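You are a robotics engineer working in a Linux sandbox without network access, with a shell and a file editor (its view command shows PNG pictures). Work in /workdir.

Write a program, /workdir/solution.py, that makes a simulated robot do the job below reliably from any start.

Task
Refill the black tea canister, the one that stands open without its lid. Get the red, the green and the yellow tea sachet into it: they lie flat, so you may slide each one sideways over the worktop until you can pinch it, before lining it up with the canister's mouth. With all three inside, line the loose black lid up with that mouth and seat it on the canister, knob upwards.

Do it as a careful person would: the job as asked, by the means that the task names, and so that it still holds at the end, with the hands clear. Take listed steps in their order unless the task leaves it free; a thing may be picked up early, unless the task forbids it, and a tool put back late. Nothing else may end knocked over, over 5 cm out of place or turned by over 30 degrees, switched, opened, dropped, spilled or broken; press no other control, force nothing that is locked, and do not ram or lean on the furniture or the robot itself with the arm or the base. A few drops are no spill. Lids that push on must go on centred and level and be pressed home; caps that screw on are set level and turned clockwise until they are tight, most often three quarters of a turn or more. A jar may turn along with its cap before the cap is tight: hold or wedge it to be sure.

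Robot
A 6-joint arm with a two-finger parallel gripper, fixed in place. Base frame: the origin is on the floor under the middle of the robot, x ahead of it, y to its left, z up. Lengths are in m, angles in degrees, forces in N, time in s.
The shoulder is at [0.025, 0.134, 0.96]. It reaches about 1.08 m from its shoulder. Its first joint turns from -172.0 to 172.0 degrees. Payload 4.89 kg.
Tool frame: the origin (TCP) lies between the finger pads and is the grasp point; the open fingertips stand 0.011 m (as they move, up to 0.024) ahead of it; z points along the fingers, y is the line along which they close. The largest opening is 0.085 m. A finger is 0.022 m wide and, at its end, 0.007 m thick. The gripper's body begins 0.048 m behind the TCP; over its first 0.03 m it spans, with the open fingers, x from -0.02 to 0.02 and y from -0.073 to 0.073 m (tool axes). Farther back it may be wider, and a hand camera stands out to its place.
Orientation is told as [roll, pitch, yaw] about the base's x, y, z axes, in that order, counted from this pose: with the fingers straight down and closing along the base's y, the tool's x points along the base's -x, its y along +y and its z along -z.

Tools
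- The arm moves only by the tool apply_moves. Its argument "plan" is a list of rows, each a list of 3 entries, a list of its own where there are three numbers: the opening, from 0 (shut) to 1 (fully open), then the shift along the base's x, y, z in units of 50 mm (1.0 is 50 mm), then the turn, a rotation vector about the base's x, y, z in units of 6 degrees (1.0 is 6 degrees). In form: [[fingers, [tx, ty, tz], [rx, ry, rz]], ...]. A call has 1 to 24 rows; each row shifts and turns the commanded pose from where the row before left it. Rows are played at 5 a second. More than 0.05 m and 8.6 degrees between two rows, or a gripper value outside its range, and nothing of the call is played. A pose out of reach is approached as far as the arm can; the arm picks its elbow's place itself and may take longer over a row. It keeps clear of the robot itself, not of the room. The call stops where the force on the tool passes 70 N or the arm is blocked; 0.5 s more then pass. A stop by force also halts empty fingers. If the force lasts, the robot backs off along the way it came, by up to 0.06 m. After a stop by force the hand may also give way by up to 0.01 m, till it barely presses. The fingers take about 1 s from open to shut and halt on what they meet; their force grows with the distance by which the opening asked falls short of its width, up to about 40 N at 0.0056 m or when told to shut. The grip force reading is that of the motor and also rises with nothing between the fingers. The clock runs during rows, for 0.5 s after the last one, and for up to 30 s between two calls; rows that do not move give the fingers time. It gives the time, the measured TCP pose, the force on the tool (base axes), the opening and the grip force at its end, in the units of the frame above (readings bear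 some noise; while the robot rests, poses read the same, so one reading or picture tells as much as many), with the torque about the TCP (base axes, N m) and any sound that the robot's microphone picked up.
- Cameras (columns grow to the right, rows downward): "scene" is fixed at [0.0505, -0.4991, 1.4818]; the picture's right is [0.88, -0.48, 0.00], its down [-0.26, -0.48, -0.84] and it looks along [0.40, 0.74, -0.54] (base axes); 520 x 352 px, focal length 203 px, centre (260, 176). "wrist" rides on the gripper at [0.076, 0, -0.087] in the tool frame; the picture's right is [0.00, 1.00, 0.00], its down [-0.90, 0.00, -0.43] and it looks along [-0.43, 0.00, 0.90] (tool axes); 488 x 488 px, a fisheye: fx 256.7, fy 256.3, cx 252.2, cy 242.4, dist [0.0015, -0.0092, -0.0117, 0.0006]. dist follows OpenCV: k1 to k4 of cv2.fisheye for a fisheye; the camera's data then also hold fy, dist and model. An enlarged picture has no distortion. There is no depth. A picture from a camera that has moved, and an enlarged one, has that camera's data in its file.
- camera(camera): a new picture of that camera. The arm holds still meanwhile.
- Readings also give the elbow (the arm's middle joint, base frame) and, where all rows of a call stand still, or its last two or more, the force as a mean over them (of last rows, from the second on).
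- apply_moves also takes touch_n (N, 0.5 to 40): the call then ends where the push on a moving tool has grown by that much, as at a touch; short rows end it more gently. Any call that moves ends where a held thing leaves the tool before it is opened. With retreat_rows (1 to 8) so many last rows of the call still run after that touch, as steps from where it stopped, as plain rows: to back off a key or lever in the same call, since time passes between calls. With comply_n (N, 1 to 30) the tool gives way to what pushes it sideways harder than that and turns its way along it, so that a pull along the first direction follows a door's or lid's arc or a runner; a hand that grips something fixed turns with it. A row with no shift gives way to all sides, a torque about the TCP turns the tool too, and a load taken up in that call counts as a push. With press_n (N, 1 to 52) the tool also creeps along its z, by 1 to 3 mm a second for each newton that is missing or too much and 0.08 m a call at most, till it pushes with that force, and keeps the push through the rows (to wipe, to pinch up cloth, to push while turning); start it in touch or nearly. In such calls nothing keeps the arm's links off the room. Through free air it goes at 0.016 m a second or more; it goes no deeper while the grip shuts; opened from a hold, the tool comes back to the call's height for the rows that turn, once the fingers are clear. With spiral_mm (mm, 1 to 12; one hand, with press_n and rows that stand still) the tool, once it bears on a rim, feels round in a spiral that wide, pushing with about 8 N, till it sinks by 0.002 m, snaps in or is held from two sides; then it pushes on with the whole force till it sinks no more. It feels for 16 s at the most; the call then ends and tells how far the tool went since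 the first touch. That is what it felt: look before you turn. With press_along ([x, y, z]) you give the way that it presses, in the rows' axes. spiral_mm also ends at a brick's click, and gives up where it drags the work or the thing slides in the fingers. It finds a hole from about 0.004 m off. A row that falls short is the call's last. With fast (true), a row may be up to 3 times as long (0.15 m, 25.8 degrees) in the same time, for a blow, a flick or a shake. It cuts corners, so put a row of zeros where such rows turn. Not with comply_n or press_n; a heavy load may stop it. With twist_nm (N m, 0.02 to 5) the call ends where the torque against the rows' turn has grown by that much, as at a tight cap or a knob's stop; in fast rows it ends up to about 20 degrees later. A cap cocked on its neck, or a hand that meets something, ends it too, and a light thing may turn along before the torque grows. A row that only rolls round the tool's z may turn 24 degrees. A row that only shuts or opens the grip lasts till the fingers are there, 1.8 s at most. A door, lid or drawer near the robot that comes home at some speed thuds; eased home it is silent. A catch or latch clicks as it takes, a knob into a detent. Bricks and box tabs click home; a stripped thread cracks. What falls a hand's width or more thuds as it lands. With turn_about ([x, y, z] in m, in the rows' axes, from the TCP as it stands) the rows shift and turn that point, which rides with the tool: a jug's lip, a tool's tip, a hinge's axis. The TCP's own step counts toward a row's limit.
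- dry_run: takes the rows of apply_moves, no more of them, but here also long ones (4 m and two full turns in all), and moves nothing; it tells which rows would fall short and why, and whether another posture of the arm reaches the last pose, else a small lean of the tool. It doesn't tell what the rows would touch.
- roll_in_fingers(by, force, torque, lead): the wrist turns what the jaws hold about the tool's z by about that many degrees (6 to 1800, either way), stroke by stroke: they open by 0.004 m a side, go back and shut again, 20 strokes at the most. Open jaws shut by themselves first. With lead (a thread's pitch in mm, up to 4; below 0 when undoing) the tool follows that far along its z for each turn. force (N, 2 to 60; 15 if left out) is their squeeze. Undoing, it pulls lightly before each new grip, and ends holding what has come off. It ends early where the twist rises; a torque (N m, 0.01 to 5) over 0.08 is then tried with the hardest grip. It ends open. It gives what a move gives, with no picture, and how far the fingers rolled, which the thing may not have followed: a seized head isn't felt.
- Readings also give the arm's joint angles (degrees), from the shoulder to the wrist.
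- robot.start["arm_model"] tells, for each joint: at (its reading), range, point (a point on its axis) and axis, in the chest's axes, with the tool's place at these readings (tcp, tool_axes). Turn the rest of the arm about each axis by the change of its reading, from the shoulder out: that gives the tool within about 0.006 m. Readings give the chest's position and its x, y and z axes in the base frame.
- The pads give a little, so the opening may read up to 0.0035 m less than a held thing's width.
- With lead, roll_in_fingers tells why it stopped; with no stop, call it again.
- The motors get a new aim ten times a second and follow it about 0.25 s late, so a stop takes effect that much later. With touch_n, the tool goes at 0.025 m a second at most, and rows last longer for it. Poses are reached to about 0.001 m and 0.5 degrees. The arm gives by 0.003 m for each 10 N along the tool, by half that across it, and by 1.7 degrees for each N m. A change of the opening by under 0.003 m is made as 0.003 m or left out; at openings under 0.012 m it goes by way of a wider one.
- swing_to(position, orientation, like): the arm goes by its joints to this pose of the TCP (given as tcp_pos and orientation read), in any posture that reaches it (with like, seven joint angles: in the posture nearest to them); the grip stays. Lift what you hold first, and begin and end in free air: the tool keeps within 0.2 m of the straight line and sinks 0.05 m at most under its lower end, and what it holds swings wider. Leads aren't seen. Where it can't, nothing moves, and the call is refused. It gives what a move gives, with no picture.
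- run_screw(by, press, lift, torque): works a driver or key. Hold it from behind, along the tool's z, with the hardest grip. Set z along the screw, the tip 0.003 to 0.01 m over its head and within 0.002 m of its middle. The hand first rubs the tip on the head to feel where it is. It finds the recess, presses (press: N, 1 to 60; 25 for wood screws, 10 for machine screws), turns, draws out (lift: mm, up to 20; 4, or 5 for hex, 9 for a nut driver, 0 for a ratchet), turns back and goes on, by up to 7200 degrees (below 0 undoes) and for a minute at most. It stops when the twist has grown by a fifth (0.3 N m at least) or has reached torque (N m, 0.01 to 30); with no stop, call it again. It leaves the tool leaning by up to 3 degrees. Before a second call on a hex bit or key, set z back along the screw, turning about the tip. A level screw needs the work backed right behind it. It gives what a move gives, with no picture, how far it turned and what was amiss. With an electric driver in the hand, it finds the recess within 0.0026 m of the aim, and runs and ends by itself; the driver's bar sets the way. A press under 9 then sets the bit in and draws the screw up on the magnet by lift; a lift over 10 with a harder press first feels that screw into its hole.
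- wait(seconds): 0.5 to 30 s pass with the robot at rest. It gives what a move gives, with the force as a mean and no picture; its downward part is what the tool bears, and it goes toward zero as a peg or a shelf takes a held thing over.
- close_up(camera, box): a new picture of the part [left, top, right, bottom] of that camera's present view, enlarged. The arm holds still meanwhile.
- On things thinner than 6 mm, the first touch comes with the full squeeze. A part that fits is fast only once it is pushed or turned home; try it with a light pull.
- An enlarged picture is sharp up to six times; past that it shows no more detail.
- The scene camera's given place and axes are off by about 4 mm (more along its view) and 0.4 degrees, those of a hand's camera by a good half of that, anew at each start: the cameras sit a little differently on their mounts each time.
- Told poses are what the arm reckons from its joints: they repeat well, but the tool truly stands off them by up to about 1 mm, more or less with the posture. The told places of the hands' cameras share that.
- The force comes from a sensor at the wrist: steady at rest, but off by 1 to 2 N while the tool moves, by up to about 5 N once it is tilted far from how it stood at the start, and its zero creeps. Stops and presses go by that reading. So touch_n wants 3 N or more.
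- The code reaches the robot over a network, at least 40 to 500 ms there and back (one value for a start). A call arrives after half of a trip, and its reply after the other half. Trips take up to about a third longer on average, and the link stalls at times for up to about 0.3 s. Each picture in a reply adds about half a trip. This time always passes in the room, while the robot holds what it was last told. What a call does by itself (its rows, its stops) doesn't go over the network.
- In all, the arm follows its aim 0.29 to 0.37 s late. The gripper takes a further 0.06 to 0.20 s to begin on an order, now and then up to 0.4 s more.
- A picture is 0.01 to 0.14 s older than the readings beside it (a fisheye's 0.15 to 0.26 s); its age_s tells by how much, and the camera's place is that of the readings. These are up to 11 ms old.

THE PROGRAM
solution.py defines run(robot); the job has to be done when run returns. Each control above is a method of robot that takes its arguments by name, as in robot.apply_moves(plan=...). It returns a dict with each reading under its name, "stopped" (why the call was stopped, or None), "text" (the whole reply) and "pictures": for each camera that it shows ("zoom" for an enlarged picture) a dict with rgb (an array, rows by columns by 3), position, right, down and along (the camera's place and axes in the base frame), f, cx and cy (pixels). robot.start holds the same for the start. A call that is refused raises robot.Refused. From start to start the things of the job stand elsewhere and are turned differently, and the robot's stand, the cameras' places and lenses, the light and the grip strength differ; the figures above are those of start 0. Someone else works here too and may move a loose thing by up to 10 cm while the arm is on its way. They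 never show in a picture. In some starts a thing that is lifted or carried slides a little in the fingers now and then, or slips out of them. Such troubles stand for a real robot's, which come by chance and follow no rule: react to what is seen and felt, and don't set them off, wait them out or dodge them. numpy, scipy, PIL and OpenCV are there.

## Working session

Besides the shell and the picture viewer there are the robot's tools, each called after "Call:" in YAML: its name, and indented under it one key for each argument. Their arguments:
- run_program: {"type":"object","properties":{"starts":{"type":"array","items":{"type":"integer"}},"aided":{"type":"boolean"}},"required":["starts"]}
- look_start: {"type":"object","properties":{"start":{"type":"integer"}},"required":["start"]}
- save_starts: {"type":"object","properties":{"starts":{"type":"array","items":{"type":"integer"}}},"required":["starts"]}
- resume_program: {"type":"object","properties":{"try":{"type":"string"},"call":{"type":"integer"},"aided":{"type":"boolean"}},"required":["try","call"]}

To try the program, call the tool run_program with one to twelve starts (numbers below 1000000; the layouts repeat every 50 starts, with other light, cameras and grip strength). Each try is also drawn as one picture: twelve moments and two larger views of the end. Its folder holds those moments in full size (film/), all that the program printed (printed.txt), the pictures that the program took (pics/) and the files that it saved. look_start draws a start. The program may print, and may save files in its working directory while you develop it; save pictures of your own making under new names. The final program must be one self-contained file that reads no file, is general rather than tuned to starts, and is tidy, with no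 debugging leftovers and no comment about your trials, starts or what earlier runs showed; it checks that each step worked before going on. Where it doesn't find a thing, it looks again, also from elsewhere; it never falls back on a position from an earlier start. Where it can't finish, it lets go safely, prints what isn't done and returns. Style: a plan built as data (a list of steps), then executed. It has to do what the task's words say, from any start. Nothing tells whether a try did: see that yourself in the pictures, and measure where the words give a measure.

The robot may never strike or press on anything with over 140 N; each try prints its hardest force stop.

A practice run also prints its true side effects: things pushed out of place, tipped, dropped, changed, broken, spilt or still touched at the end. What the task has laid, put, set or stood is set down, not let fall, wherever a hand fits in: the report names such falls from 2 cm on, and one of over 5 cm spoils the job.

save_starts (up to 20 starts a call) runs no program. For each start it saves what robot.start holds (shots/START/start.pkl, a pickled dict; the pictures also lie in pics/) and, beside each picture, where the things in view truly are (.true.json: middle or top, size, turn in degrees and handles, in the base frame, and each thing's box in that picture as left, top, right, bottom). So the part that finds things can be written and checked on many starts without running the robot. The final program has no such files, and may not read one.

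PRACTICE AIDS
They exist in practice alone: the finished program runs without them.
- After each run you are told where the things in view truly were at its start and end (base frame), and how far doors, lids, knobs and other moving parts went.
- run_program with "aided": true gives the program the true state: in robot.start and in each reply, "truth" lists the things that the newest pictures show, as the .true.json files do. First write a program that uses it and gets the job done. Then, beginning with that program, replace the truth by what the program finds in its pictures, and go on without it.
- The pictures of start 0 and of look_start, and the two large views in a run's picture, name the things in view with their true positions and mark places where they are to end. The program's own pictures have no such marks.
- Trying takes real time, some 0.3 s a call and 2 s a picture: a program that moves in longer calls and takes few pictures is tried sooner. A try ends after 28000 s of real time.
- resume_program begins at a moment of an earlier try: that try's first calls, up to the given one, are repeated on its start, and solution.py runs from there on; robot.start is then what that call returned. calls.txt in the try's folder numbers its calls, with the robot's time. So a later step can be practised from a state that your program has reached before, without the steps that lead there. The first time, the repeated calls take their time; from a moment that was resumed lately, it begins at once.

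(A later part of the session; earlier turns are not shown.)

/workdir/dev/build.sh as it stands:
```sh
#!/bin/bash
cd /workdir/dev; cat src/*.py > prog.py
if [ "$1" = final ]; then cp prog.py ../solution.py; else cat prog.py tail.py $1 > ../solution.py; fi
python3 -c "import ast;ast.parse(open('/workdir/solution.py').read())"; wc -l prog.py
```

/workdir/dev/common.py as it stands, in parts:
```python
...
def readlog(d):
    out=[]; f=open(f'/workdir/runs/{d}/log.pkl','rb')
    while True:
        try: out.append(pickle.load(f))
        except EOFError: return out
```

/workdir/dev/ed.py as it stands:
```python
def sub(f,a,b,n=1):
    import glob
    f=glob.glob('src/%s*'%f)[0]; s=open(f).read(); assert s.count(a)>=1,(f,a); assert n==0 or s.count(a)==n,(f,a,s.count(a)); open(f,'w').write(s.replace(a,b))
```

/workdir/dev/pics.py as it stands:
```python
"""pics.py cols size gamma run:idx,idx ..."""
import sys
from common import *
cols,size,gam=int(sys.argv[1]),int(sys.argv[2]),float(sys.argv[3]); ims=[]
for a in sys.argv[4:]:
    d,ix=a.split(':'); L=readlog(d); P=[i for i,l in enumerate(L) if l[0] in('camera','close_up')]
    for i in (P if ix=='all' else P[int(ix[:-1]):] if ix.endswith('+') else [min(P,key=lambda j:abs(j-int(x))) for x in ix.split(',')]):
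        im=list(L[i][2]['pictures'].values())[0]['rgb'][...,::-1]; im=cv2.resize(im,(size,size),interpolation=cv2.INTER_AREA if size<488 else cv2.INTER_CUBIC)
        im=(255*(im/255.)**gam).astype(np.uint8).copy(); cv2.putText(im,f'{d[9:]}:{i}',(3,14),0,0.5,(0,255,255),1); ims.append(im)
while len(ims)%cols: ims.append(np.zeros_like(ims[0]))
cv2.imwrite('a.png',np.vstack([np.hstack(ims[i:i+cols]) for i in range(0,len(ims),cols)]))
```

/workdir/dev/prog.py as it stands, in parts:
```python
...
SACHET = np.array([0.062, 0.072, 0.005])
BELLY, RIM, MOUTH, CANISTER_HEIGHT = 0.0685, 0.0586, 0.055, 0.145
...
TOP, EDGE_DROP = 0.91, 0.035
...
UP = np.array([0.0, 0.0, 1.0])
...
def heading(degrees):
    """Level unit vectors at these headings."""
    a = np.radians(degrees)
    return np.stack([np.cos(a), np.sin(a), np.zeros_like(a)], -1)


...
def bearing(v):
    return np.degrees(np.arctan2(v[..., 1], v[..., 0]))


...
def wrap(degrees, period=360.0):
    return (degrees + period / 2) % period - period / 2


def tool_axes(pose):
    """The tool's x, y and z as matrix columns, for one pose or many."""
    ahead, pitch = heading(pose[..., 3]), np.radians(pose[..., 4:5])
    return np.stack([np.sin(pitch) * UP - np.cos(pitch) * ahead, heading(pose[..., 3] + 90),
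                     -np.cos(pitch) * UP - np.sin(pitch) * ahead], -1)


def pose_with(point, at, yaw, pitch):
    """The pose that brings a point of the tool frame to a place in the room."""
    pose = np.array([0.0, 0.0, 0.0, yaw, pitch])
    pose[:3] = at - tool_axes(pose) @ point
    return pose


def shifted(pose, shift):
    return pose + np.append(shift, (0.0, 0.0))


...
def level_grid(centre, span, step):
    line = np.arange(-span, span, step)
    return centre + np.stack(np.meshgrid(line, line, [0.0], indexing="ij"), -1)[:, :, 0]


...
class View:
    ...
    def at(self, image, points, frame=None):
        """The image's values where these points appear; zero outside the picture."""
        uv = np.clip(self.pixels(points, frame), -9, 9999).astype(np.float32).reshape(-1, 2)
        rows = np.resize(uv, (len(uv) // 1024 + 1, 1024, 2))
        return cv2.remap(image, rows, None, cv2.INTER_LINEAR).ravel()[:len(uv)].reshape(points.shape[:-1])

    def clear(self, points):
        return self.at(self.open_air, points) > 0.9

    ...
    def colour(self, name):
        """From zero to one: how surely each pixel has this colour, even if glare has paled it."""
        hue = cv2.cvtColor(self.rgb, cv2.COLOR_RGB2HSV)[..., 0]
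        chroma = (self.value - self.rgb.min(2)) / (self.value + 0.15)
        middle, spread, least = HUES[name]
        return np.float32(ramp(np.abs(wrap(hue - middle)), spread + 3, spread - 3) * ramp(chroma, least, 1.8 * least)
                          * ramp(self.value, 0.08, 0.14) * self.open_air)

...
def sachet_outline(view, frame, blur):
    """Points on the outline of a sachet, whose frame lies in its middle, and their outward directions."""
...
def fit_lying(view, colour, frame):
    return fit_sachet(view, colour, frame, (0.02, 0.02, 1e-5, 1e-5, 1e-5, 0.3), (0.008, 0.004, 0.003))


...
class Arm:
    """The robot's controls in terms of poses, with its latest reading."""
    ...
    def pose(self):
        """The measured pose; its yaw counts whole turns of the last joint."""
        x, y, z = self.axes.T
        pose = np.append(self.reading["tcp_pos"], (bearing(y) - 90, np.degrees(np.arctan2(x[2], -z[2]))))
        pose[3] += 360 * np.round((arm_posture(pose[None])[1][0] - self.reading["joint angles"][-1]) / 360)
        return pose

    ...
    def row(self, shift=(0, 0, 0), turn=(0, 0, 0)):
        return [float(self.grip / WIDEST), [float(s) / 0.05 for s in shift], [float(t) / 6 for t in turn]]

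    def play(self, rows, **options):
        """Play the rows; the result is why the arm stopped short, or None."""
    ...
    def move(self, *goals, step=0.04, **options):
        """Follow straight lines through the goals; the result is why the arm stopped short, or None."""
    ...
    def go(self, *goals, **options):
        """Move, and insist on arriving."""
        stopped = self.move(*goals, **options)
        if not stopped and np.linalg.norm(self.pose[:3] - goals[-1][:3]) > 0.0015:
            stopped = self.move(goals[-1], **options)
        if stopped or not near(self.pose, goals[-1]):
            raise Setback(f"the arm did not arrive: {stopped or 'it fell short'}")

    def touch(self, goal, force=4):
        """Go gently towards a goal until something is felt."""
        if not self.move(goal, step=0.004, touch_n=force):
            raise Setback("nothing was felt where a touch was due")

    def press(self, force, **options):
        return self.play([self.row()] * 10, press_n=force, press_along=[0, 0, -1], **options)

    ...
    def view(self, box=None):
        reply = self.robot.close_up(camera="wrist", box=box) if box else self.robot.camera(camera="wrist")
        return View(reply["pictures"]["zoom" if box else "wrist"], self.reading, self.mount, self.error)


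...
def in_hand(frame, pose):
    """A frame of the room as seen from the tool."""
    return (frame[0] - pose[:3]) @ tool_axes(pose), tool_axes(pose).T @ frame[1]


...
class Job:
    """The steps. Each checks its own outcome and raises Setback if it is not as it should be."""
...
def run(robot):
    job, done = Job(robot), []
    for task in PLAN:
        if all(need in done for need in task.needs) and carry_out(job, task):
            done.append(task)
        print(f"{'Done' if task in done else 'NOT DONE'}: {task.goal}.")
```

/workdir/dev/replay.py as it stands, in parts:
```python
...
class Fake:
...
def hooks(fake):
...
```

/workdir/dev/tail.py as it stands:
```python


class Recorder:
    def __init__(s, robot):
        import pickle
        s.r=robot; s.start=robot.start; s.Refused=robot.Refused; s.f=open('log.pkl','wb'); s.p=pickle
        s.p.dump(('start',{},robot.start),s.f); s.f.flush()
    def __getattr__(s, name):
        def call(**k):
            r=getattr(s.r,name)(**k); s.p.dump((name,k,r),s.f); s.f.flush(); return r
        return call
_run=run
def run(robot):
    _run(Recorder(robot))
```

```bash
cd /workdir/dev; rm -f a.png; python3 pics.py 2 488 0.8 016_start29:13,16; python3 - <<'E'
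from replay import *
f=Fake(readlog('016_start29')); undo=hooks(f)
_ms=Job.measure_sachets
def ms(s,view,c):
    known=s.room.sachets[c]
    fr,sh=fit_lying(view,c,known)
    pts=known[0]+ (level_grid(np.zeros(3),0.5,0.1).reshape(-1,3)*SACHET*0.85)@known[1].T+UP*0.0025
    cl=view.clear(pts)
    print(f.i,'share',round(sh,2),'in_view',view.clear(sachet_outline(view,known,0)[0]).mean(),'clear',cl.mean(),'colour',view.at(view.colour(c),pts)[cl].mean(), (fr[0]-known[0])*1000)
    return _ms(s,view,c)
Job.measure_sachets=ms
try: run(f)
except End as e: print(e)
E
```

```text
Done: the worktop is surveyed.
13 share 1.0 in_view 1.0 clear 1.0 colour 0.934376 [ 1.8  2.5 -0. ]
   13 red [-1.4 -0.4  0.5]
16 share 0.0 in_view 0.15625 clear 0.0 colour nan [0. 0. 0.]
Setback: the red sachet is no longer where it was.
29 share 1.0 in_view 1.0 clear 1.0 colour 0.935554 [ 1.   3.3 -0. ]
   29 red [-1.6 -0.5  0.5]
32 share 0.0 in_view 0.203125 clear 0.0 colour nan [0. 0. 0.]
Setback: the red sachet is no longer where it was.
45 share 1.0 in_view 1.0 clear 1.0 colour 0.92505383 [ 2.1  2.6 -0. ]
   45 red [-1.4 -0.4  0.5]
48 share 0.0 in_view 0.1875 clear 0.0 colour nan [0. 0. 0.]
Setback: the red sachet is no longer where it was.
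61 share 1.0 in_view 1.0 clear 1.0 colour 0.93522173 [ 1.1  2.9 -0. ]
   61 red [-1.5 -0.4  0.5]
64 share 0.0 in_view 0.25 clear 0.02 colour 0.984375 [0. 0. 0.]
Setback: the red sachet is no longer where it was.
77 share 1.0 in_view 1.0 clear 1.0 colour 0.92687553 [ 2.4  2.8 -0. ]
   77 red [-1.5 -0.4  0.5]
80 share 0.0 in_view 0.21875 clear 0.01 colour 1.0 [0. 0. 0.]
Setback: the red sachet is no longer where it was.
93 share 1.0 in_view 1.0 clear 1.0 colour 0.9354752 [ 0.9  3.  -0. ]
   93 red [-1.2 -0.4  0.5]
96 share 0.0 in_view 0.203125 clear 0.01 colour 0.94140625 [0. 0. 0.]
Setback: the red sachet is no longer where it was.
109 share 1.0 in_view 1.0 clear 1.0 colour 0.92583513 [ 2.3  2.6 -0. ]
   109 red [-1.5 -0.5  0.5]
112 share 0.0 in_view 0.203125 clear 0.01 colour 1.0 [0. 0. 0.]
Setback: the red sachet is no longer where it was.
125 share 1.0 in_view 1.0 clear 1.0 colour 0.93333006 [ 1.3  3.  -0. ]
   125 red [-1.5 -0.5  0.5]
128 share 0.0 in_view 0.234375 clear 0.01 colour 1.0 [0. 0. 0.]
Setback: the red sachet is no longer where it was.
141 share 1.0 in_view 1.0 clear 1.0 colour 0.9339229 [ 1.1  3.5 -0. ]
   141 red [-1.6 -0.5  0.5]
144 share 0.0 in_view 0.21875 clear 0.01 colour 1.0 [0. 0. 0.]
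Setback: the red sachet is no longer where it was.
157 share 1.0 in_view 1.0 clear 1.0 colour 0.92722887 [ 2.2  2.7 -0. ]
   157 red [-1.6 -0.5  0.5]
160 share 0.0 in_view 0.203125 clear 0.0 colour nan [0. 0. 0.]
Setback: the red sachet is no longer where it was.
NOT DONE: the red sachet is in the canister.
166 share 0.89 in_view 1.0 clear 1.0 colour 0.9378024 [-0.2  0.8 -0. ]
   166 green [-1.1 -0.3  0.5]
169 share 0.0 in_view 1.0 clear 1.0 colour 0.0 [0. 0. 0.]
   169 green [-0.6 -0.1  0.5]
171 share 1.0 in_view 1.0 clear 1.0 colour 0.940008 [-0.6 -0.8 -0. ]
   171 green [-1.2 -1.   0.5]
173 share 0.94 in_view 1.0 clear 1.0 colour 0.9128051 [0.9 0.5 0. ]
   173 green [-0.3 -0.5  0.5]
   181 held green [-0.4 -0.6  0.4] prior [ 0.2 -0.4 -0.2] 0.67
   181 canister [-1.  -0.8  0.5] 0.72
Done: the green sachet is in the canister.
190 share 1.0 in_view 1.0 clear 1.0 colour 0.9811595 [-0.3  0.5  0. ]
   190 yellow [-1.5 -0.2  0.5]
193 share 1.0 in_view 1.0 clear 1.0 colour 0.9732262 [1.2 0.1 0. ]
   193 yellow [-0.3 -0.   0.5]
   201 held yellow [-1.7 -0.4  1.8] prior [-0.7 -0.1 -0.1] 0.67
   201 canister [-1.  -0.6  0.5] 0.6
Done: the yellow sachet is in the canister.
NOT DONE: the lid is seated.
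Done: the hand is clear.<stdin>:9: RuntimeWarning: Mean of empty slice.
numpy/_core/_methods.py:144: RuntimeWarning: invalid value encountered in divide
  ret = ret.dtype.type(ret / rcount)
```

View /workdir/dev/a.png

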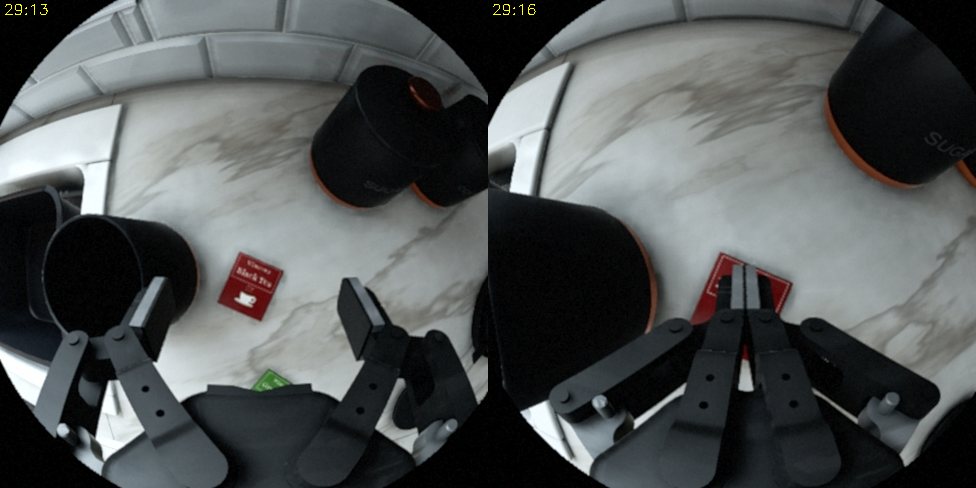

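```bash
cd /workdir/dev; python3 - <<'E'
from ed import sub
sub('60','''        """Refine the places of the sachets in view, and insist on seeing the wanted one."""''','''        """Refine the places of the sachets in view; insist on seeing the wanted one unless the hand hides it."""''')
sub('60','''            in_view = max(view.clear(sachet_outline(view, known, 0)[0]).mean(), 0.4)
            if share > (0.45 * in_view if colour == wanted else 0.8):
                self.room.sachets[colour] = frame
            elif colour == wanted:''','''            in_view = view.clear(sachet_outline(view, known, 0)[0]).mean()
            due = colour == wanted and in_view > 0.4
            if share > (0.45 * in_view if due else 0.8):
                self.room.sachets[colour] = frame
            elif due:''')
E
ls ../runs | tail -5; cat ../runs/018*/printed.txt | cut -c1-150
```

```text
016_start22
016_start29
016_start6
017_start17
018_start17
(2, 0) [ 2.  0. 21.] 3
   touch [2. 0. 7.] tilt 3 z 1113.1 F [ 0.  -0.3  1.4] c [-7.1 14.3] can [0.707, 0.618] -162.0
   p6    [1. 0. 5.] tilt 5 z 1111.9 F [-1.2 -0.5  6. ] c [ 31.7 -18.3] can [0.707, 0.618] -162.0
   p14   [1. 0. 5.] tilt 5 z 1110.0 F [-1.7  1.3 12.8] c [ 9.4 -5.5] can [0.707, 0.618] -162.0
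   compl [1. 0. 5.] tilt 5 z 1109.9 F [-0.1  0.3 10.1] c [15.8 -5. ] can [0.707, 0.618] -162.0
(0, 2) [ 0.  3. 21.] 5
   touch [-1.  3.  8.] tilt 5 z 1113.4 F [-0.3 -0.1  0. ] c [30. 30.] can [0.707, 0.618] -162.0
   p6    [1. 3. 4.] tilt 5 z 1110.2 F [ 0.2 -1.4  6.4] c [-15.6  -6.2] can [0.706, 0.618] -163.0
   p14   [1. 1. 5.] tilt 5 z 1109.4 F [ 3.  -0.6 14.4] c [-1.4 -0.7] can [0.706, 0.619] -163.0
   compl [0. 1. 5.] tilt 5 z 1109.4 F [ 1.1  0.9 10.8] c [0.9 1.9] can [0.706, 0.619] -163.0
(-2, 0) [-3.  0. 22.] 4
   touch [-3.  1.  9.] tilt 1 z 1113.1 F [0.4 0.2 0.2] c [-50. -20.] can [0.706, 0.618] -163.0
   p6    [-2.  0.  7.] tilt 1 z 1111.9 F [0.8 0.2 5.7] c [-31.6  -1.8] can [0.705, 0.618] -163.0
   p14   [-2. -1.  4.] tilt 5 z 1108.4 F [ 4.8  1.3 12.6] c [-16.7   6.3] can [0.705, 0.618] -163.0
   compl [-2.  0.  5.] tilt 5 z 1108.6 F [ 1.1 -1.4  9.7] c [-19.6   1. ] can [0.705, 0.618] -163.0
(0, -2) [ 0. -2. 23.] 5
   touch [0. 0. 5.] tilt 5 z 1108.0 F [0.5 0.5 1.1] c [ 18.2 -27.3] can [0.705, 0.617] -163.0
   p6    [ 0. -1.  5.] tilt 5 z 1108.0 F [2.2 0.5 5.6] c [25.  -3.6] can [0.705, 0.617] -163.0
   p14   [0. 0. 4.] tilt 4 z 1107.4 F [ 1.5  1.9 14.3] c [0.7 1.4] can [0.705, 0.617] -163.0
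   compl [0. 0. 4.] tilt 4 z 1107.3 F [0.6 0.6 9.9] c [13.1  2. ] can [0.705, 0.617] -163.0
(3, 0) [ 4.  0. 24.] 5
   touch [ 4.  0. 11.] tilt 2 z 1113.7 F [ 0.3 -0.4  0.8] c [-60.  20.] can [0.705, 0.617] -163.0
   p6    [4. 0. 9.] tilt 1 z 1111.9 F [-0.3 -0.5  5.8] c [19.  -8.6] can [0.705, 0.617] -163.0
   p14   [3. 0. 4.] tilt 4 z 1106.7 F [-4.8  0.  12.3] c [10.6 -4.1] can [0.706, 0.617] -163.0
   compl [ 2. -1.  5.] tilt 5 z 1106.0 F [-0.6  0.9 10.5] c [13.3 -3.8] can [0.706, 0.618] -163.0
(0, 3) [ 0.  4. 26.] 4
   touch [0. 4. 9.] tilt 6 z 1110.0 F [ 0.3 -0.5  0.3] c [-50.  30.] can [0.705, 0.618] -163.0
   p6    [1. 4. 6.] tilt 7 z 1107.1 F [ 1.2 -0.7  5.3] c [-34.    9.4] can [0.705, 0.618] -163.0
   p14   [1. 4. 6.] tilt 6 z 1105.7 F [ 4.  -1.  13.8] c [-15.9   0. ] can [0.705, 0.618] -163.0
   compl [1. 4. 6.] tilt 6 z 1105.8 F [ 2.   0.6 10.5] c [-19.    1.9] can [0.705, 0.618] -163.0
(-3, 0) [-4.  0. 27.] 5
   touch [-3.  1. 10.] tilt 1 z 1110.2 F [0.1 0.  0.2] c [-10.  20.] can [0.703, 0.617] -163.0
   p6    [-3. -1.  7.] tilt 1 z 1107.1 F [1.5 1.2 6.5] c [-23.1   1.5] can [0.703, 0.617] -163.0
   p14   [-2.  0.  4.] tilt 5 z 1103.8 F [ 4.7  0.1 13.7] c [-8.   2.9] can [0.703, 0.616] -163.0
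   compl [-2.  0.  5.] tilt 5 z 1103.8 F [ 1.4  1.  11. ] c [-5.5  8.2] can [0.703, 0.616] -163.0
(0, -3) [-1. -3. 28.] 5
   touch [-2. -2.  5.] tilt 5 z 1104.2 F [ 0.  -0.1  1.9] c [-15.8  10.5] can [0.704, 0.615] -163.0
   p6    [-2. -2.  5.] tilt 5 z 1104.0 F [-0.4  0.1  7.1] c [ 7. -7.] can [0.704, 0.615] -163.0
   p14   [-2. -2.  5.] tilt 5 z 1103.5 F [ 0.4  4.  14.4] c [-2.8  0. ] can [0.704, 0.615] -163.0
   compl [-2. -2.  5.] tilt 5 z 1103.5 F [ 1.2  1.1 10.7] c [-0.9  4.7] can [0.704, 0.615] -163.0
(3, 3) [ 2.  2. 29.] 5
   touch [1. 0. 2.] tilt 1 z 1100.1 F [-0.4  0.6 -0.6] c [-130. -120.] can [0.705, 0.617] -164.0
   p6    [ 1.  0. -1.] tilt 0 z 1098.4 F [-1.1  0.2  4.3] c [ 25.6 -27.9] can [0.705, 0.617] -164.0
   p14   [ 1.  0. -0.] tilt 0 z 1098.2 F [-1.3  1.3 13.9] c [-2.2 -9.4] can [0.705, 0.617] -164.0
(-4, 0) [-5.  0. 29.] 1
   touch [-4.  0.  8.] tilt 1 z 1106.2 F [0.2 0.4 0.6] c [ -0. -20.] can [0.705, 0.617] -164.0
   p6    [-5.  0.  7.] tilt 1 z 1105.9 F [0.5 0.1 4.9] c [-24.5  14.3] can [0.705, 0.617] -164.0
   p14   [-5.  0.  6.] tilt 2 z 1104.5 F [ 4.3  2.  13.3] c [-6.   1.5] can [0.705, 0.617] -164.0
   compl [-4.  0.  7.] tilt 2 z 1104.2 F [ 1.4  0.6 10. ] c [-16.  14.] can [0.704, 0.617] -164.0
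(0, -5) [ 0. -5. 29.] 3
   touch [ 0. -5.  9.] tilt 3 z 1106.8 F [-0.2 -0.1  1.7] c [ 23.5 -17.6] can [0.705, 0.617] -164.0
   p6    [ 0. -5.  9.] tilt 2 z 1106.4 F [-0.3  0.3  5.7] c [ 28.1 -24.6] can [0.705, 0.617] -164.0
   p14   [ 0. -5.  6.] tilt 3 z 1103.3 F [-0.8  4.1 13.7] c [15.3 -2.9] can [0.705, 0.617] -164.0
   compl [ 0. -5.  6.] tilt 5 z 1102.5 F [-1.9  1.1 10.6] c [24.5 -9.4] can [0.705, 0.617] -164.0
```

```bash
cd /workdir/dev; cat > exp4.py <<'E'

def _run(robot):
    np.set_printoptions(precision=1,suppress=True,linewidth=200)
    robot.start=dict(robot.start,pictures=robot.camera(camera="wrist")["pictures"]); arm=Arm(robot); arm.grip=0.0; over=arm.pose
    print('over',over)
    def T(n): return [t for t in arm.reading['truth'] if t['name']==n][0]
    def off(): return (np.array(T('tea canister lid')['centre'])-T('tea canister')['centre'])*1000-[0,0,89]
    def wr(ref):
        r=arm.reading; F=np.array(r['force'])-ref['force']; M=np.array(r['moment'])-ref['moment']
        return F,np.array([-M[1],M[0]])/max(F[2],1)*1000
    def say(tag,ref):
        F,c=wr(ref)
        print('  ',tag,off(),'t',T('tea canister lid')['tilt'],'z %.1f'%(arm.pose[2]*1000),'F',F,'c',c,'can',T('tea canister')['centre'][:2],T('tea canister')['yaw'])
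    for n,d in enumerate([(3,0),(0,3),(-3,0),(0,-3),(2,2),(-2,2),(-4,-4),(5,0),(0,5),(2,-2),(0,0),(-2,-1)]):
        goal=shifted(arm.pose,np.append((np.array(d)-off()[:2])/1000,0)); goal[2:]=over[2:]
        arm.go(goal); arm.play([arm.row()]*3); ref=arm.reading; print(d,off(),T('tea canister lid')['tilt'])
        arm.touch(shifted(goal,-0.035*UP),5)
        arm.press(12); say('p12',ref)
        here=arm.pose; F,c=wr(ref); e=bearing(F[:2]/4-c/25)
        for turn in (0,180,90,270):
            if off()[2]<1.5: break
            g=shifted(here,0.007*heading(e+turn)); g[2]=arm.pose[2]
            arm.move(g,step=0.002,press_n=7,press_along=[0,0,-1]); say('s%4d'%wrap(e+turn),ref)
        arm.press(15); say('p15',ref)
        up=arm.pose; up[2:]=over[2:]; arm.go(up)
E
./build.sh exp4.py
```

```text
1200 prog.py
```

Call:
resume_program:
  try: "runs/016_start17"
  call: 99
  aided: true

```text
start 17: the program crashed; ended at 462 s after 103 calls; force stops 0; side effects: tea canister lid is still touched; picture: runs/019_start17/film.png
truly, at the start (base frame, m): black tea sachet middle [0.534, 0.494, 0.912], turned -48.0 degrees; tea canister middle [0.707, 0.618, 0.982], turned -162.0 degrees; green tea sachet middle [0.702, 0.305, 0.912], turned 48.0 degrees; camomile sachet middle [0.824, 0.482, 0.912], turned 137.0 degrees; tea canister lid middle [0.66, 0.421, 0.934], turned 51.0 degrees
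truly, at the end (base frame, m): tea canister middle [0.714, 0.613, 0.982], turned -157.0 degrees; tea canister lid middle [0.714, 0.613, 1.071], turned 51.0 degrees; sugar canister lid middle [0.99, 0.566, 1.071], turned -45.0 degrees; sugar canister middle [0.99, 0.566, 0.982], turned -45.0 degrees; air freshener middle [0.852, 0.958, 1.134], turned -45.0 degrees; coffee canister middle [1.103, 0.467, 0.982], turned -45.0 degrees
.0
   s-148 [-4. -5.  5.] t 7 z 1102.0 F [3.  1.6 6.3] c [-11.1   9.5] can [0.699, 0.62] -156.0
   s 121 [-4. -3.  5.] t 8 z 1102.3 F [-0.6 -4.2  7.1] c [-18.3  11.3] can [0.699, 0.624] -156.0
   s -58 [-4. -4.  5.] t 8 z 1101.3 F [-2.1  2.8  8. ] c [-25.   0.] can [0.705, 0.619] -156.0
   p15 [-4. -4.  6.] t 8 z 1101.2 F [-3.2  2.4 15.3] c [-11.1   3.9] can [0.705, 0.619] -156.0
(5, 0) [ 5.  1. 32.] 9
   p12 [4. 2. 7.] t 2 z 1102.4 F [-2.8 -1.6 10.7] c [16.8 -6.5] can [0.707, 0.62] -156.0
   s-174 [0. 1. 5.] t 5 z 1100.0 F [ 1.2 -1.1  5.1] c [-13.7   0. ] can [0.706, 0.62] -156.0
   s   5 [1. 1. 4.] t 4 z 1099.7 F [-3.1 -0.2  6.2] c [-27.4   3.2] can [0.716, 0.623] -156.0
   s -84 [-2. -2. -1.] t 1 z 1096.6 F [1.2 4.1 7.2] c [-33.3   4.2] can [0.715, 0.618] -158.0
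   p15 [-1. -2.  0.] t 0 z 1095.6 F [ 3.9  5.  14.2] c [-2.1  7. ] can [0.715, 0.618] -158.0
(0, 5) [ 1.  5. 32.] 1
   p12 [0. 5. 6.] t 5 z 1100.8 F [ 1.7 -0.5 10.6] c [-12.3   6.6] can [0.715, 0.617] -158.0
   s -23 [1. 3. 4.] t 5 z 1099.9 F [-2.5  0.5  5.3] c [-11.3 -20.8] can [0.719, 0.617] -158.0
   s 156 [0. 3. 4.] t 5 z 1099.4 F [ 5.  -0.5  7.2] c [-13.9 -20.8] can [0.711, 0.62] -157.0
   s  66 [2. 4. 5.] t 5 z 1099.9 F [-3.2 -2.   6.9] c [  7.2 -21.7] can [0.714, 0.624] -157.0
   s-113 [ 0. -4. -0.] t 1 z 1095.8 F [1.3 3.7 6.2] c [ 14.5 -33.9] can [0.713, 0.62] -157.0
   p15 [ 0. -3. -1.] t 1 z 1095.1 F [ 1.9  6.2 13.5] c [6.7 0. ] can [0.713, 0.62] -156.0
(2, -2) [ 2. -2. 33.] 1
   p12 [ 1. -2.  3.] t 4 z 1097.4 F [-1.5  4.4 10.9] c [  3.7 -19.3] can [0.712, 0.618] -156.0
   s 105 [0. 3. 2.] t 3 z 1095.6 F [ 0.2 -1.4  4.8] c [-62.5   4.2] can [0.712, 0.618] -156.0
   s -74 [ 1. -1. -1.] t 0 z 1092.0 F [2.  3.7 6.5] c [-56.9  -1.5] can [0.714, 0.613] -157.0
   p15 [ 1. -2. -0.] t 0 z 1091.6 F [ 2.1  2.9 14.1] c [-13.5  -0.7] can [0.714, 0.613] -157.0
(0, 0) [ 0.  1. 35.] 1
Traceback (most recent call last):
  File "solution.py", line 1214, in run
    _run(Recorder(robot))
    ~~~~^^^^^^^^^^^^^^^^^
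  File "solution.py", line 1231, in _run
    arm.touch(shifted(goal,-0.035*UP),5)
    ~~~~~~~~~^^^^^^^^^^^^^^^^^^^^^^^^^^^
  File "solution.py", line 569, in touch
    raise Setback("nothing was felt where a touch was due")
<run_path>.Setback: nothing was felt where a touch was due
```

```bash
cd /workdir/dev; cat ../runs/019*/printed.txt | cut -c1-130 | head -45
```

```text
over [   0.7    0.6    1.1 -120.    19.9]
(3, 0) [ 3.  0. 24.] 1
   p12 [3. 0. 5.] t 3 z 1108.1 F [-2.4  0.6 11.5] c [  9.6 -11.3] can [0.707, 0.618] -163.0
   s 148 [-3.  0.  1.] t 2 z 1104.1 F [2.  1.4 3.5] c [-45.7 -25.7] can [0.707, 0.622] -161.0
   p15 [-2.  0. -1.] t 0 z 1102.2 F [ 5.5  1.9 14.2] c [-3.5  2.8] can [0.707, 0.622] -161.0
(0, 3) [ 0.  3. 25.] 0
   p12 [1. 3. 5.] t 6 z 1106.6 F [ 0.5 -2.1 13. ] c [-14.6  12.3] can [0.705, 0.622] -160.0
   s -55 [1. 0. 4.] t 5 z 1106.2 F [-2.5  1.5  5.8] c [-5.2  0. ] can [0.707, 0.622] -161.0
   s 124 [0. 2. 5.] t 5 z 1106.0 F [ 1.6 -3.3  7. ] c [22.9 -5.7] can [0.705, 0.626] -161.0
   s  34 [1. 2. 4.] t 5 z 1106.4 F [-2.8 -2.1  6.4] c [  3.1 -17.2] can [0.709, 0.628] -161.0
   s-145 [-1. -2.  0.] t 0 z 1101.4 F [2.2 2.8 5.3] c [ 47.2 -34. ] can [0.702, 0.622] -159.0
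   p15 [-1. -1. -1.] t 0 z 1101.0 F [ 3.2  4.1 15.5] c [4.5 3.2] can [0.702, 0.622] -159.0
(-3, 0) [-3.  0. 26.] 1
   p12 [-3. -1.  5.] t 3 z 1106.6 F [ 2.2  0.9 10.5] c [-19.    8.6] can [0.701, 0.622] -158.0
   s  -5 [ 2. -1.  1.] t 3 z 1102.3 F [-1.5  0.   3.6] c [44.4  5.6] can [0.702, 0.622] -158.0
   p15 [ 2. -1. -1.] t 0 z 1099.4 F [-4.   0.6 14.2] c [-0.   0.7] can [0.702, 0.622] -158.0
(0, -3) [ 0. -3. 28.] 1
   p12 [ 1. -4.  6.] t 1 z 1106.1 F [-1.7  1.1 12. ] c [13.3 -6.7] can [0.702, 0.621] -158.0
   s 150 [ 0. -2.  5.] t 5 z 1103.9 F [ 3.2 -0.9  5.7] c [ 15.8 -22.8] can [0.698, 0.621] -158.0
   s -29 [ 1. -4.  4.] t 5 z 1105.0 F [-3.9  1.2  8.4] c [-4.8  1.2] can [0.705, 0.618] -158.0
   s-119 [-1. -4.  4.] t 5 z 1103.8 F [3.3 1.3 7. ] c [12.9 -7.1] can [0.702, 0.614] -158.0
   s  60 [ 0.  2. -1.] t 0 z 1099.5 F [-0.4 -2.7  5.2] c [-25.   34.6] can [0.705, 0.621] -158.0
   p15 [ 0.  2. -0.] t 0 z 1098.4 F [ 1.2 -2.2 16.2] c [-12.3   1.2] can [0.705, 0.62] -158.0
(2, 2) [ 3.  3. 29.] 1
   p12 [3. 3. 6.] t 6 z 1104.2 F [ 0.8 -0.7 12.5] c [-4.8 -3.2] can [0.706, 0.621] -157.0
   s  -6 [4. 3. 5.] t 6 z 1104.4 F [-3.7  0.3  5.9] c [8.5 1.7] can [0.711, 0.621] -157.0
   s 173 [-4.  2.  4.] t 6 z 1105.7 F [3.2 0.5 7.4] c [  1.4 -18.9] can [0.708, 0.622] -157.0
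   s  83 [-2.  5.  4.] t 4 z 1105.8 F [ 0.4 -2.6  6.2] c [-24.2  -3.2] can [0.709, 0.624] -156.0
   s -96 [-2. -3. -1.] t 1 z 1099.9 F [0.3 2.6 3.3] c [-24.2   0. ] can [0.708, 0.621] -155.0
   p15 [-1. -3.  0.] t 1 z 1099.1 F [ 2.9  5.8 14.9] c [-1.3  6.7] can [0.708, 0.621] -155.0
(-2, 2) [-2.  2. 28.] 1
   p12 [-1.  2.  4.] t 5 z 1102.2 F [ 0.9 -2.5 10.6] c [-11.3   0.9] can [0.707, 0.62] -156.0
   s -44 [ 2. -1.  2.] t 3 z 1100.2 F [-1.5  2.   4.4] c [ 47.7 -59.1] can [0.708, 0.62] -156.0
   s 135 [-2.  2. -0.] t 0 z 1097.0 F [ 0.8 -2.1  5.3] c [ 60.4 -47.2] can [0.705, 0.623] -156.0
   p15 [-1.  2. -0.] t 0 z 1096.2 F [ 1.9 -0.7 15.1] c [13.9 -6. ] can [0.704, 0.623] -156.0
(-4, -4) [-3. -4. 31.] 1
   p12 [-4. -4.  7.] t 3 z 1102.9 F [ 2.3  1.9 10.9] c [-11.   -3.7] can [0.704, 0.623] -156.0
   s  31 [-2. -4.  5.] t 7 z 1101.6 F [-2.8 -2.7  5.9] c [10.2 -5.1] can [0.706, 0.624] -156.0
   s-148 [-4. -5.  5.] t 7 z 1102.0 F [3.  1.6 6.3] c [-11.1   9.5] can [0.699, 0.62] -156.0
   s 121 [-4. -3.  5.] t 8 z 1102.3 F [-0.6 -4.2  7.1] c [-18.3  11.3] can [0.699, 0.624] -156.0
   s -58 [-4. -4.  5.] t 8 z 1101.3 F [-2.1  2.8  8. ] c [-25.   0.] can [0.705, 0.619] -156.0
   p15 [-4. -4.  6.] t 8 z 1101.2 F [-3.2  2.4 15.3] c [-11.1   3.9] can [0.705, 0.619] -156.0
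(5, 0) [ 5.  1. 32.] 9
   p12 [4. 2. 7.] t 2 z 1102.4 F [-2.8 -1.6 10.7] c [16.8 -6.5] can [0.707, 0.62] -156.0
   s-174 [0. 1. 5.] t 5 z 1100.0 F [ 1.2 -1.1  5.1] c [-13.7   0. ] can [0.706, 0.62] -156.0
```

```bash
cd /workdir/dev; cat > exp5.py <<'E'

def _run(robot):
    np.set_printoptions(precision=1,suppress=True,linewidth=200)
    robot.start=dict(robot.start,pictures=robot.camera(camera="wrist")["pictures"]); arm=Arm(robot); arm.grip=0.0; over=arm.pose
    def T(n): return [t for t in arm.reading['truth'] if t['name']==n][0]
    yaw,pitch=over[3:]; ahead=heading(yaw); A=np.array([ahead,heading(yaw+90),UP])
    def off(): return A@((np.array(T('tea canister lid')['centre'])-T('tea canister')['centre'])*1000-[0,0,89])
    def say(tag):
        F=A@(np.array(arm.reading['force'])-ref['force'])
        return f"{tag} {np.round(off()).astype(int)} t{T('tea canister lid')['tilt']} F{np.round(F).astype(int)}"
    for n,d in enumerate([(0,0),(3,0),(0,3),(-3,0),(0,-3),(2,2),(-2,2),(-3,-3),(4,0),(0,5),(2,-2),(-2,-1)]):
        arm.play([arm.row()]*3); ref=arm.reading; c0=np.array(T('tea canister')['centre'])
        mid=in_hand((np.array(T('tea canister lid')['centre'])-0.024*UP,np.eye(3)),arm.pose)[0]
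        mouth=c0*(1,1,0)+(TOP+CANISTER_HEIGHT)*UP+np.append(d,0)@A/1000
        out=[str(d)]
        dipped=pose_with(mid,mouth-0.007*ahead,yaw,pitch+5)
        arm.go(shifted(dipped,0.012*UP))
        arm.touch(shifted(dipped,-0.012*UP),3); out.append(say('touch'))
        arm.go(shifted(arm.pose,0.0015*UP))
        arm.move(shifted(arm.pose,0.011*ahead),step=0.003); out.append(say('drawn'))
        p=arm.pose; edge=mid+tool_axes(over).T@(MOUTH*ahead)
        arm.move(pose_with(edge,p[:3]+tool_axes(p)@edge,yaw,pitch),step=0.003); out.append(say('level'))
        arm.press(15); out.append(say('p15'))
        print(' | '.join(out),np.round(A@(np.array(T('tea canister')['centre'])-c0)*1000)[:2],T('tea canister')['yaw'])
        up=arm.pose; up[2:]=over[2:]; arm.go(up)
E
./build.sh exp5.py
```

```text
1200 prog.py
```

Call:
resume_program:
  try: "runs/016_start17"
  call: 99
  aided: true

```text
start 17: the program ran to its end; ended at 440 s after 109 calls; force stops 0; side effects: tea canister lid is still touched; picture: runs/020_start17/film.png
truly, at the start (base frame, m): black tea sachet middle [0.534, 0.494, 0.912], turned -48.0 degrees; tea canister middle [0.707, 0.618, 0.982], turned -162.0 degrees; green tea sachet middle [0.702, 0.305, 0.912], turned 48.0 degrees; camomile sachet middle [0.824, 0.482, 0.912], turned 137.0 degrees; tea canister lid middle [0.66, 0.421, 0.934], turned 51.0 degrees
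truly, at the end (base frame, m): tea canister middle [0.691, 0.596, 0.982], turned -156.0 degrees; tea canister lid middle [0.69, 0.595, 1.094], turned 50.0 degrees; sugar canister lid middle [0.99, 0.566, 1.071], turned -45.0 degrees; sugar canister middle [0.99, 0.566, 0.982], turned -45.0 degrees; air freshener middle [0.852, 0.958, 1.134], turned -45.0 degrees; coffee canister lid middle [1.103, 0.467, 1.071], turned -45.0 degrees
(0, 0) | touch [-6  0  7] t5 F[0 1 1] | drawn [3 1 8] t5 F[-2  0  1] | level [1 1 3] t0 F[0 0 0] | p15 [0 0 0] t0 F[-1 -1 14] [ 4. -0.] -162.0
(3, 0) | touch [-3 -1  5] t5 F[0 0 0] | drawn [4 0 7] t5 F[-1  0  0] | level [1 1 2] t0 F[0 0 0] | p15 [1 1 0] t0 F[-2  0 14] [ 5. -1.] -161.0
(0, 3) | touch [-5  3  8] t5 F[0 0 1] | drawn [3 1 9] t5 F[-1  0  0] | level [1 0 5] t0 F[0 0 1] | p15 [1 1 0] t0 F[-1  0 14] [3. 2.] -160.0
(-3, 0) | touch [-8 -1  7] t4 F[0 0 2] | drawn [ 3 -2  9] t4 F[-1  0  0] | level [ 2 -1  4] t0 F[0 0 0] | p15 [ 2 -1  0] t0 F[-2  0 15] [0. 0.] -160.0
(0, -3) | touch [-5 -3  8] t4 F[0 1 1] | drawn [ 3 -2 10] t4 F[-1  1  0] | level [ 1 -2  6] t2 F[0 2 4] | p15 [1 0 3] t4 F[-3  3 14] [ 3. -2.] -159.0
(2, 2) | touch [-3  2  9] t3 F[0 0 1] | drawn [ 8  1 11] t3 F[1 0 1] | level [6 1 7] t4 F[-1 -1  4] | p15 [6 1 4] t7 F[-4  0 15] [0. 0.] -158.0
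(-2, 2) | touch [-8  2  9] t0 F[1 0 1] | drawn [2 1 7] t2 F[ 0 -1  0] | level [-1  1  3] t3 F[1 0 1] | p15 [-1  0  0] t0 F[-1  0 13] [3. 2.] -158.0
(-3, -3) | touch [-7 -2  7] t4 F[1 1 2] | drawn [ 2 -1  9] t4 F[-1  1  1] | level [ 1 -1  3] t1 F[0 0 0] | p15 [ 1 -1  0] t0 F[ 1 -1 15] [ 0. -2.] -157.0
(4, 0) | touch [0 0 4] t4 F[ 0 -1  2] | drawn [3 1 6] t5 F[-1  0  1] | level [ 1 -1  1] t1 F[0 1 2] | p15 [ 1 -1  0] t0 F[-1  0 14] [8. 0.] -156.0
(0, 5) | touch [-4  5  9] t4 F[0 0 1] | drawn [ 6  5 11] t3 F[0 1 1] | level [6 4 8] t1 F[0 0 4] | p15 [5 4 6] t3 F[-2 -3 15] [0. 0.] -156.0
(2, -2) | touch [-3 -2  9] t2 F[0 1 2] | drawn [ 8 -2 10] t2 F[0 0 0] | level [ 7 -2  8] t4 F[-1  1  5] | p15 [ 7 -2  5] t7 F[-4  2 14] [0. 0.] -156.0
(-2, -1) | touch [-8 -1 10] t1 F[0 0 0] | drawn [ 4 -1 12] t1 F[0 0 1] | level [ 2 -1  8] t5 F[1 1 0] | p15 [1 0 5] t5 F[-1  1 15] [0. 0.] -156.0
```

```bash
cd /workdir/dev; cat > exp5.py <<'E'

def _run(robot):
    np.set_printoptions(precision=1,suppress=True,linewidth=200)
    robot.start=dict(robot.start,pictures=robot.camera(camera="wrist")["pictures"]); arm=Arm(robot); arm.grip=0.0; over=arm.pose
    def T(n): return [t for t in arm.reading['truth'] if t['name']==n][0]
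    yaw,pitch=over[3:]; ahead=heading(yaw); A=np.array([ahead,heading(yaw+90),UP])
    def off(): return A@((np.array(T('tea canister lid')['centre'])-T('tea canister')['centre'])*1000-[0,0,89])
    def say(tag):
        F=A@(np.array(arm.reading['force'])-ref['force'])
        return f"{tag} {np.round(off()).astype(int)} t{T('tea canister lid')['tilt']} F{np.round(F).astype(int)}"
    for n,d in enumerate([(0,0),(0,-3),(2,2),(0,3),(-3,0),(-2,2),(-3,-3),(4,0),(0,5),(2,-2),(-2,-1),(0,-4)]):
        arm.play([arm.row()]*3); ref=arm.reading; c0=np.array(T('tea canister')['centre'])
        mid=in_hand((np.array(T('tea canister lid')['centre'])-0.024*UP,np.eye(3)),arm.pose)[0]
        mouth=c0*(1,1,0)+(TOP+CANISTER_HEIGHT)*UP+np.append(d,0)@A/1000
        out=[str(d)]
        dipped=pose_with(mid,mouth-0.009*ahead,yaw,pitch+7)
        arm.go(shifted(dipped,0.014*UP))
        arm.touch(shifted(dipped,-0.012*UP),3); out.append(say('touch'))
        arm.move(shifted(arm.pose,0.013*ahead),step=0.002,press_n=2.5,press_along=[0,0,-1]); out.append(say('drawn'))
        p=arm.pose; edge=mid+tool_axes(over).T@(MOUTH*ahead)
        arm.move(pose_with(edge,p[:3]+tool_axes(p)@edge,yaw,pitch),step=0.003,touch_n=8); out.append(say('level'))
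        arm.press(15); out.append(say('p15'))
        here=arm.pose
        for turn in (0,90,180,270,45,225):
            if off()[2]<1.5: break
            g=shifted(here,0.007*heading(yaw+turn)); g[2]=arm.pose[2]
            arm.move(g,step=0.002,press_n=2.5,press_along=[0,0,-1]); arm.press(8); out.append(say('\n      s%d'%turn))
        print(' | '.join(out),np.round(A@(np.array(T('tea canister')['centre'])-c0)*1000)[:2],T('tea canister')['yaw'])
        up=arm.pose; up[2:]=over[2:]; arm.go(up)
E
./build.sh exp5.py
```

```text
1200 prog.py
```

Call:
resume_program:
  try: "runs/016_start17"
  call: 99
  aided: true

```text
start 17: the program ran to its end; ended at 685 s after 193 calls; force stops 0; side effects: tea canister was pushed out of place; tea canister lid is still touched; picture: runs/021_start17/film.png
truly, at the start (base frame, m): black tea sachet middle [0.534, 0.494, 0.912], turned -48.0 degrees; tea canister middle [0.707, 0.618, 0.982], turned -162.0 degrees; green tea sachet middle [0.702, 0.305, 0.912], turned 48.0 degrees; camomile sachet middle [0.824, 0.482, 0.912], turned 137.0 degrees; tea canister lid middle [0.66, 0.421, 0.934], turned 51.0 degrees
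truly, at the end (base frame, m): tea canister middle [0.624, 0.541, 0.982], turned -120.0 degrees; tea canister lid middle [0.622, 0.541, 1.097], turned 51.0 degrees; sugar canister lid middle [0.99, 0.566, 1.071], turned -45.0 degrees; sugar canister middle [0.99, 0.566, 0.982], turned -45.0 degrees
| level [-6  2  6] t9 F[0 0 2] | p15 [-6  2  6] t9 F[-2  0 14] | 
      s0 [-5  2  6] t7 F[-2 -1  7] | 
      s90 [-11   7   6] t7 F[ 3 -3  7] | 
      s180 [-16   6   7] t9 F[3 1 7] | 
      s270 [-7  2  6] t10 F[-1  2  7] | 
      s45 [-6  6  5] t9 F[-2 -3  6] | 
      s225 [-12   3   6] t10 F[2 1 8] [12. -3.] -143.0
(-3, 0) | touch [-8  0  9] t13 F[0 2 2] | drawn [-4  0  9] t13 F[-2  1  4] | level [-5  1  6] t8 F[1 1 2] | p15 [-5  1  5] t8 F[ 2  2 16] | 
      s0 [-5  2  5] t8 F[-4  0  9] | 
      s90 [-12   6   6] t7 F[ 0 -2  8] | 
      s180 [-15   3   7] t7 F[1 0 8] | 
      s270 [-6  0  6] t8 F[-2  2  7] | 
      s45 [-4  3  5] t8 F[ 0 -2  7] | 
      s225 [-9  1  6] t8 F[0 1 9] [ 7. -4.] -135.0
(-2, 2) | touch [-8  1  6] t13 F[-1  0  1] | drawn [-6  2  6] t13 F[-2  2  3] | level [-7  2  6] t10 F[-1  1  2] | p15 [-7  2  5] t11 F[ 1  0 14] | 
      s0 [-7  2  6] t12 F[-1  0  6] | 
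      s90 [-10   1   5] t12 F[ 2 -2  8] | 
      s180 [-12   2   7] t12 F[2 3 7] | 
      s270 [-7  2  5] t13 F[-2  2  7] | 
      s45 [-7  2  4] t13 F[ 1 -2  8] | 
      s225 [-11   1   5] t13 F[3 2 7] [11. -4.] -132.0
(-3, -3) | touch [-9 -3 11] t16 F[0 1 1] | drawn [1 1 9] t16 F[-2  0  4] | level [-5  2  6] t8 F[0 0 5] | p15 [-5  2  6] t8 F[-1  0 15] | 
      s0 [-5  1  6] t7 F[-1 -1  9] | 
      s90 [-11   4   6] t7 F[ 1 -4  7] | 
      s180 [-18   1   7] t7 F[2 2 8] | 
      s270 [-5 -3  7] t8 F[0 1 7] | 
      s45 [-5  2  6] t7 F[-1  0  7] | 
      s225 [-11  -4   5] t7 F[1 2 8] [ 9. -3.] -121.0
(4, 0) | touch [-3 -1  9] t11 F[0 1 1] | drawn [7 0 5] t8 F[-2  0  3] | level [1 0 1] t1 F[0 0 1] | p15 [1 0 0] t0 F[-1  1 15] [8. 0.] -121.0
(0, 5) | touch [-6  5  9] t6 F[0 0 1] | drawn [3 2 8] t6 F[-1  0  0] | level [-1  1  1] t1 F[1 0 0] | p15 [-1  1  0] t0 F[-2  0 16] [4. 3.] -121.0
(2, -2) | touch [-3 -2  6] t6 F[-1  1  2] | drawn [6 0 2] t5 F[-3  0  2] | level [-1 -1  0] t0 F[ 0 -1  3] | p15 [-1 -1  0] t0 F[-2 -1 14] [ 7. -2.] -120.0
(-2, -1) | touch [-8 -1  6] t7 F[0 2 2] | drawn [-4  0  5] t7 F[0 2 4] | level [-4  0  6] t6 F[0 0 3] | p15 [-4  0  5] t7 F[ 2  1 16] | 
      s0 [-4  0  5] t7 F[-1  1  8] | 
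      s90 [-6  2  5] t8 F[ 1 -1  8] | 
      s180 [-14  -1   7] t8 F[0 2 8] | 
      s270 [-4 -3  5] t8 F[-2  3  8] | 
      s45 [-4  1  5] t8 F[-1  1  8] | 
      s225 [-13  -2   6] t8 F[2 3 8] [13. -3.] -121.0
(0, -4) | touch [-6 -4  9] t9 F[-1  1  1] | drawn [ 5 -1  8] t9 F[-3  0  1] | level [ 2 -1  2] t2 F[-1  0  0] | p15 [ 2 -1  0] t0 F[-2  0 15] [ 2. -3.] -120.0
```

```bash
cd /workdir/dev; cat > exp5.py <<'E'

def _run(robot):
    np.set_printoptions(precision=1,suppress=True,linewidth=200)
    robot.start=dict(robot.start,pictures=robot.camera(camera="wrist")["pictures"]); arm=Arm(robot); arm.grip=0.0; over=arm.pose
    def T(n): return [t for t in arm.reading['truth'] if t['name']==n][0]
    yaw,pitch=over[3:]; ahead=heading(yaw); A=np.array([ahead,heading(yaw+90),UP])
    def off(): return A@((np.array(T('tea canister lid')['centre'])-T('tea canister')['centre'])*1000-[0,0,89])
    def say(tag):
        return f"{tag} {','.join(str(int(round(v))) for v in off())} t{T('tea canister lid')['tilt']}"
    for n,d in enumerate([(0,0),(0,-3),(2,2),(0,3),(-3,0),(-2,2),(-3,-3),(4,0),(0,5),(2,-2),(-2,-1),(0,-4)]):
        arm.play([arm.row()]*3); ref=arm.reading; c0=np.array(T('tea canister')['centre'])
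        mid=in_hand((np.array(T('tea canister lid')['centre'])-0.024*UP,np.eye(3)),arm.pose)[0]
        mouth=c0*(1,1,0)+(TOP+CANISTER_HEIGHT)*UP+np.append(d,0)@A/1000
        out=[str(d)]
        dipped=pose_with(mid,mouth-0.009*ahead,yaw,pitch+7)
        arm.go(shifted(dipped,0.010*UP))
        arm.move(shifted(dipped,-0.010*UP),step=0.001,touch_n=3); out.append(say('T'))
        arm.move(shifted(arm.pose,0.001*UP)); out.append(say('U'))
        arm.move(shifted(arm.pose,0.013*ahead),step=0.003); out.append(say('D'))
        p=arm.pose; edge=mid+tool_axes(over).T@(MOUTH*ahead)
        arm.move(pose_with(edge,p[:3]+tool_axes(p)@edge,yaw,pitch),step=0.001,touch_n=6); out.append(say('L'))
        arm.press(15); out.append(say('P'))
        out.append(str(np.round(A@(np.array(T('tea canister')['centre'])-c0)*1000)[:2]))
        if off()[2]>1.5:
            arm.press(12,spiral_mm=5); arm.press(15); out.append(say('SPIRAL'))
        print(' | '.join(out),T('tea canister')['yaw'])
        up=arm.pose; up[2:]=over[2:]; arm.go(up)
E
./build.sh exp5.py
```

```text
1200 prog.py
```

Call:
resume_program:
  try: "runs/016_start17"
  call: 99
  aided: true

```text
start 17: the program ran to its end; ended at 481 s after 109 calls; force stops 0; side effects: tea canister lid is still touched; picture: runs/022_start17/film.png
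truly, at the start (base frame, m): black tea sachet middle [0.534, 0.494, 0.912], turned -48.0 degrees; tea canister middle [0.707, 0.618, 0.982], turned -162.0 degrees; green tea sachet middle [0.702, 0.305, 0.912], turned 48.0 degrees; camomile sachet middle [0.824, 0.482, 0.912], turned 137.0 degrees; tea canister lid middle [0.66, 0.421, 0.934], turned 51.0 degrees
truly, at the end (base frame, m): tea canister middle [0.686, 0.586, 0.982], turned -155.0 degrees; tea canister lid middle [0.684, 0.585, 1.093], turned 51.0 degrees; sugar canister lid middle [0.99, 0.566, 1.071], turned -45.0 degrees; sugar canister middle [0.99, 0.566, 0.982], turned -45.0 degrees; air freshener middle [0.852, 0.958, 1.134], turned -45.0 degrees; coffee canister lid middle [1.103, 0.467, 1.071], turned -45.0 degrees
(0, 0) | T -6,0,7 t7 | U -6,0,7 t7 | D 4,0,8 t7 | L 0,0,1 t0 | P 0,0,0 t0 | [3. 1.] -163.0
(0, -3) | T -7,-3,8 t6 | U -7,-3,9 t6 | D 3,1,9 t6 | L -1,1,3 t1 | P -1,1,0 t0 | [ 3. -4.] -160.0
(2, 2) | T -4,1,6 t6 | U -4,1,7 t6 | D 3,1,7 t7 | L 0,1,1 t0 | P 1,1,0 t0 | [5. 1.] -159.0
(0, 3) | T -6,3,9 t6 | U -6,3,10 t6 | D 4,1,10 t6 | L 2,1,3 t1 | P 0,1,0 t0 | [3. 3.] -159.0
(-3, 0) | T -8,-1,6 t7 | U -8,-1,7 t7 | D 4,0,7 t7 | L 1,1,1 t1 | P 0,0,0 t0 | [ 1. -0.] -159.0
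(-2, 2) | T -8,2,7 t7 | U -8,2,8 t7 | D 4,1,8 t7 | L 1,1,1 t0 | P 1,0,0 t0 | [1. 2.] -159.0
(-3, -3) | T -9,-3,9 t7 | U -9,-3,10 t7 | D 4,-1,9 t7 | L 0,-1,3 t1 | P 1,-1,0 t0 | [ 1. -1.] -159.0
(4, 0) | T -1,0,6 t6 | U -2,0,6 t6 | D 3,1,7 t6 | L 1,1,1 t1 | P 1,1,0 t0 | [ 7. -0.] -157.0
(0, 5) | T -5,5,9 t7 | U -6,6,10 t7 | D 4,1,10 t6 | L 0,1,3 t0 | P 0,1,0 t0 | [4. 3.] -158.0
(2, -2) | T -3,-2,8 t6 | U -3,-2,9 t6 | D 5,-1,10 t6 | L 2,1,3 t0 | P 0,1,0 t0 | [ 6. -2.] -156.0
(-2, -1) | T -8,0,6 t6 | U -8,0,7 t6 | D 4,0,5 t6 | L 0,1,0 t0 | P 0,1,0 t0 | [ 1. -1.] -156.0
(0, -4) | T -7,-4,9 t6 | U -7,-4,9 t6 | D 4,-1,10 t7 | L 1,0,3 t1 | P 1,1,0 t0 | [ 3. -3.] -155.0
```

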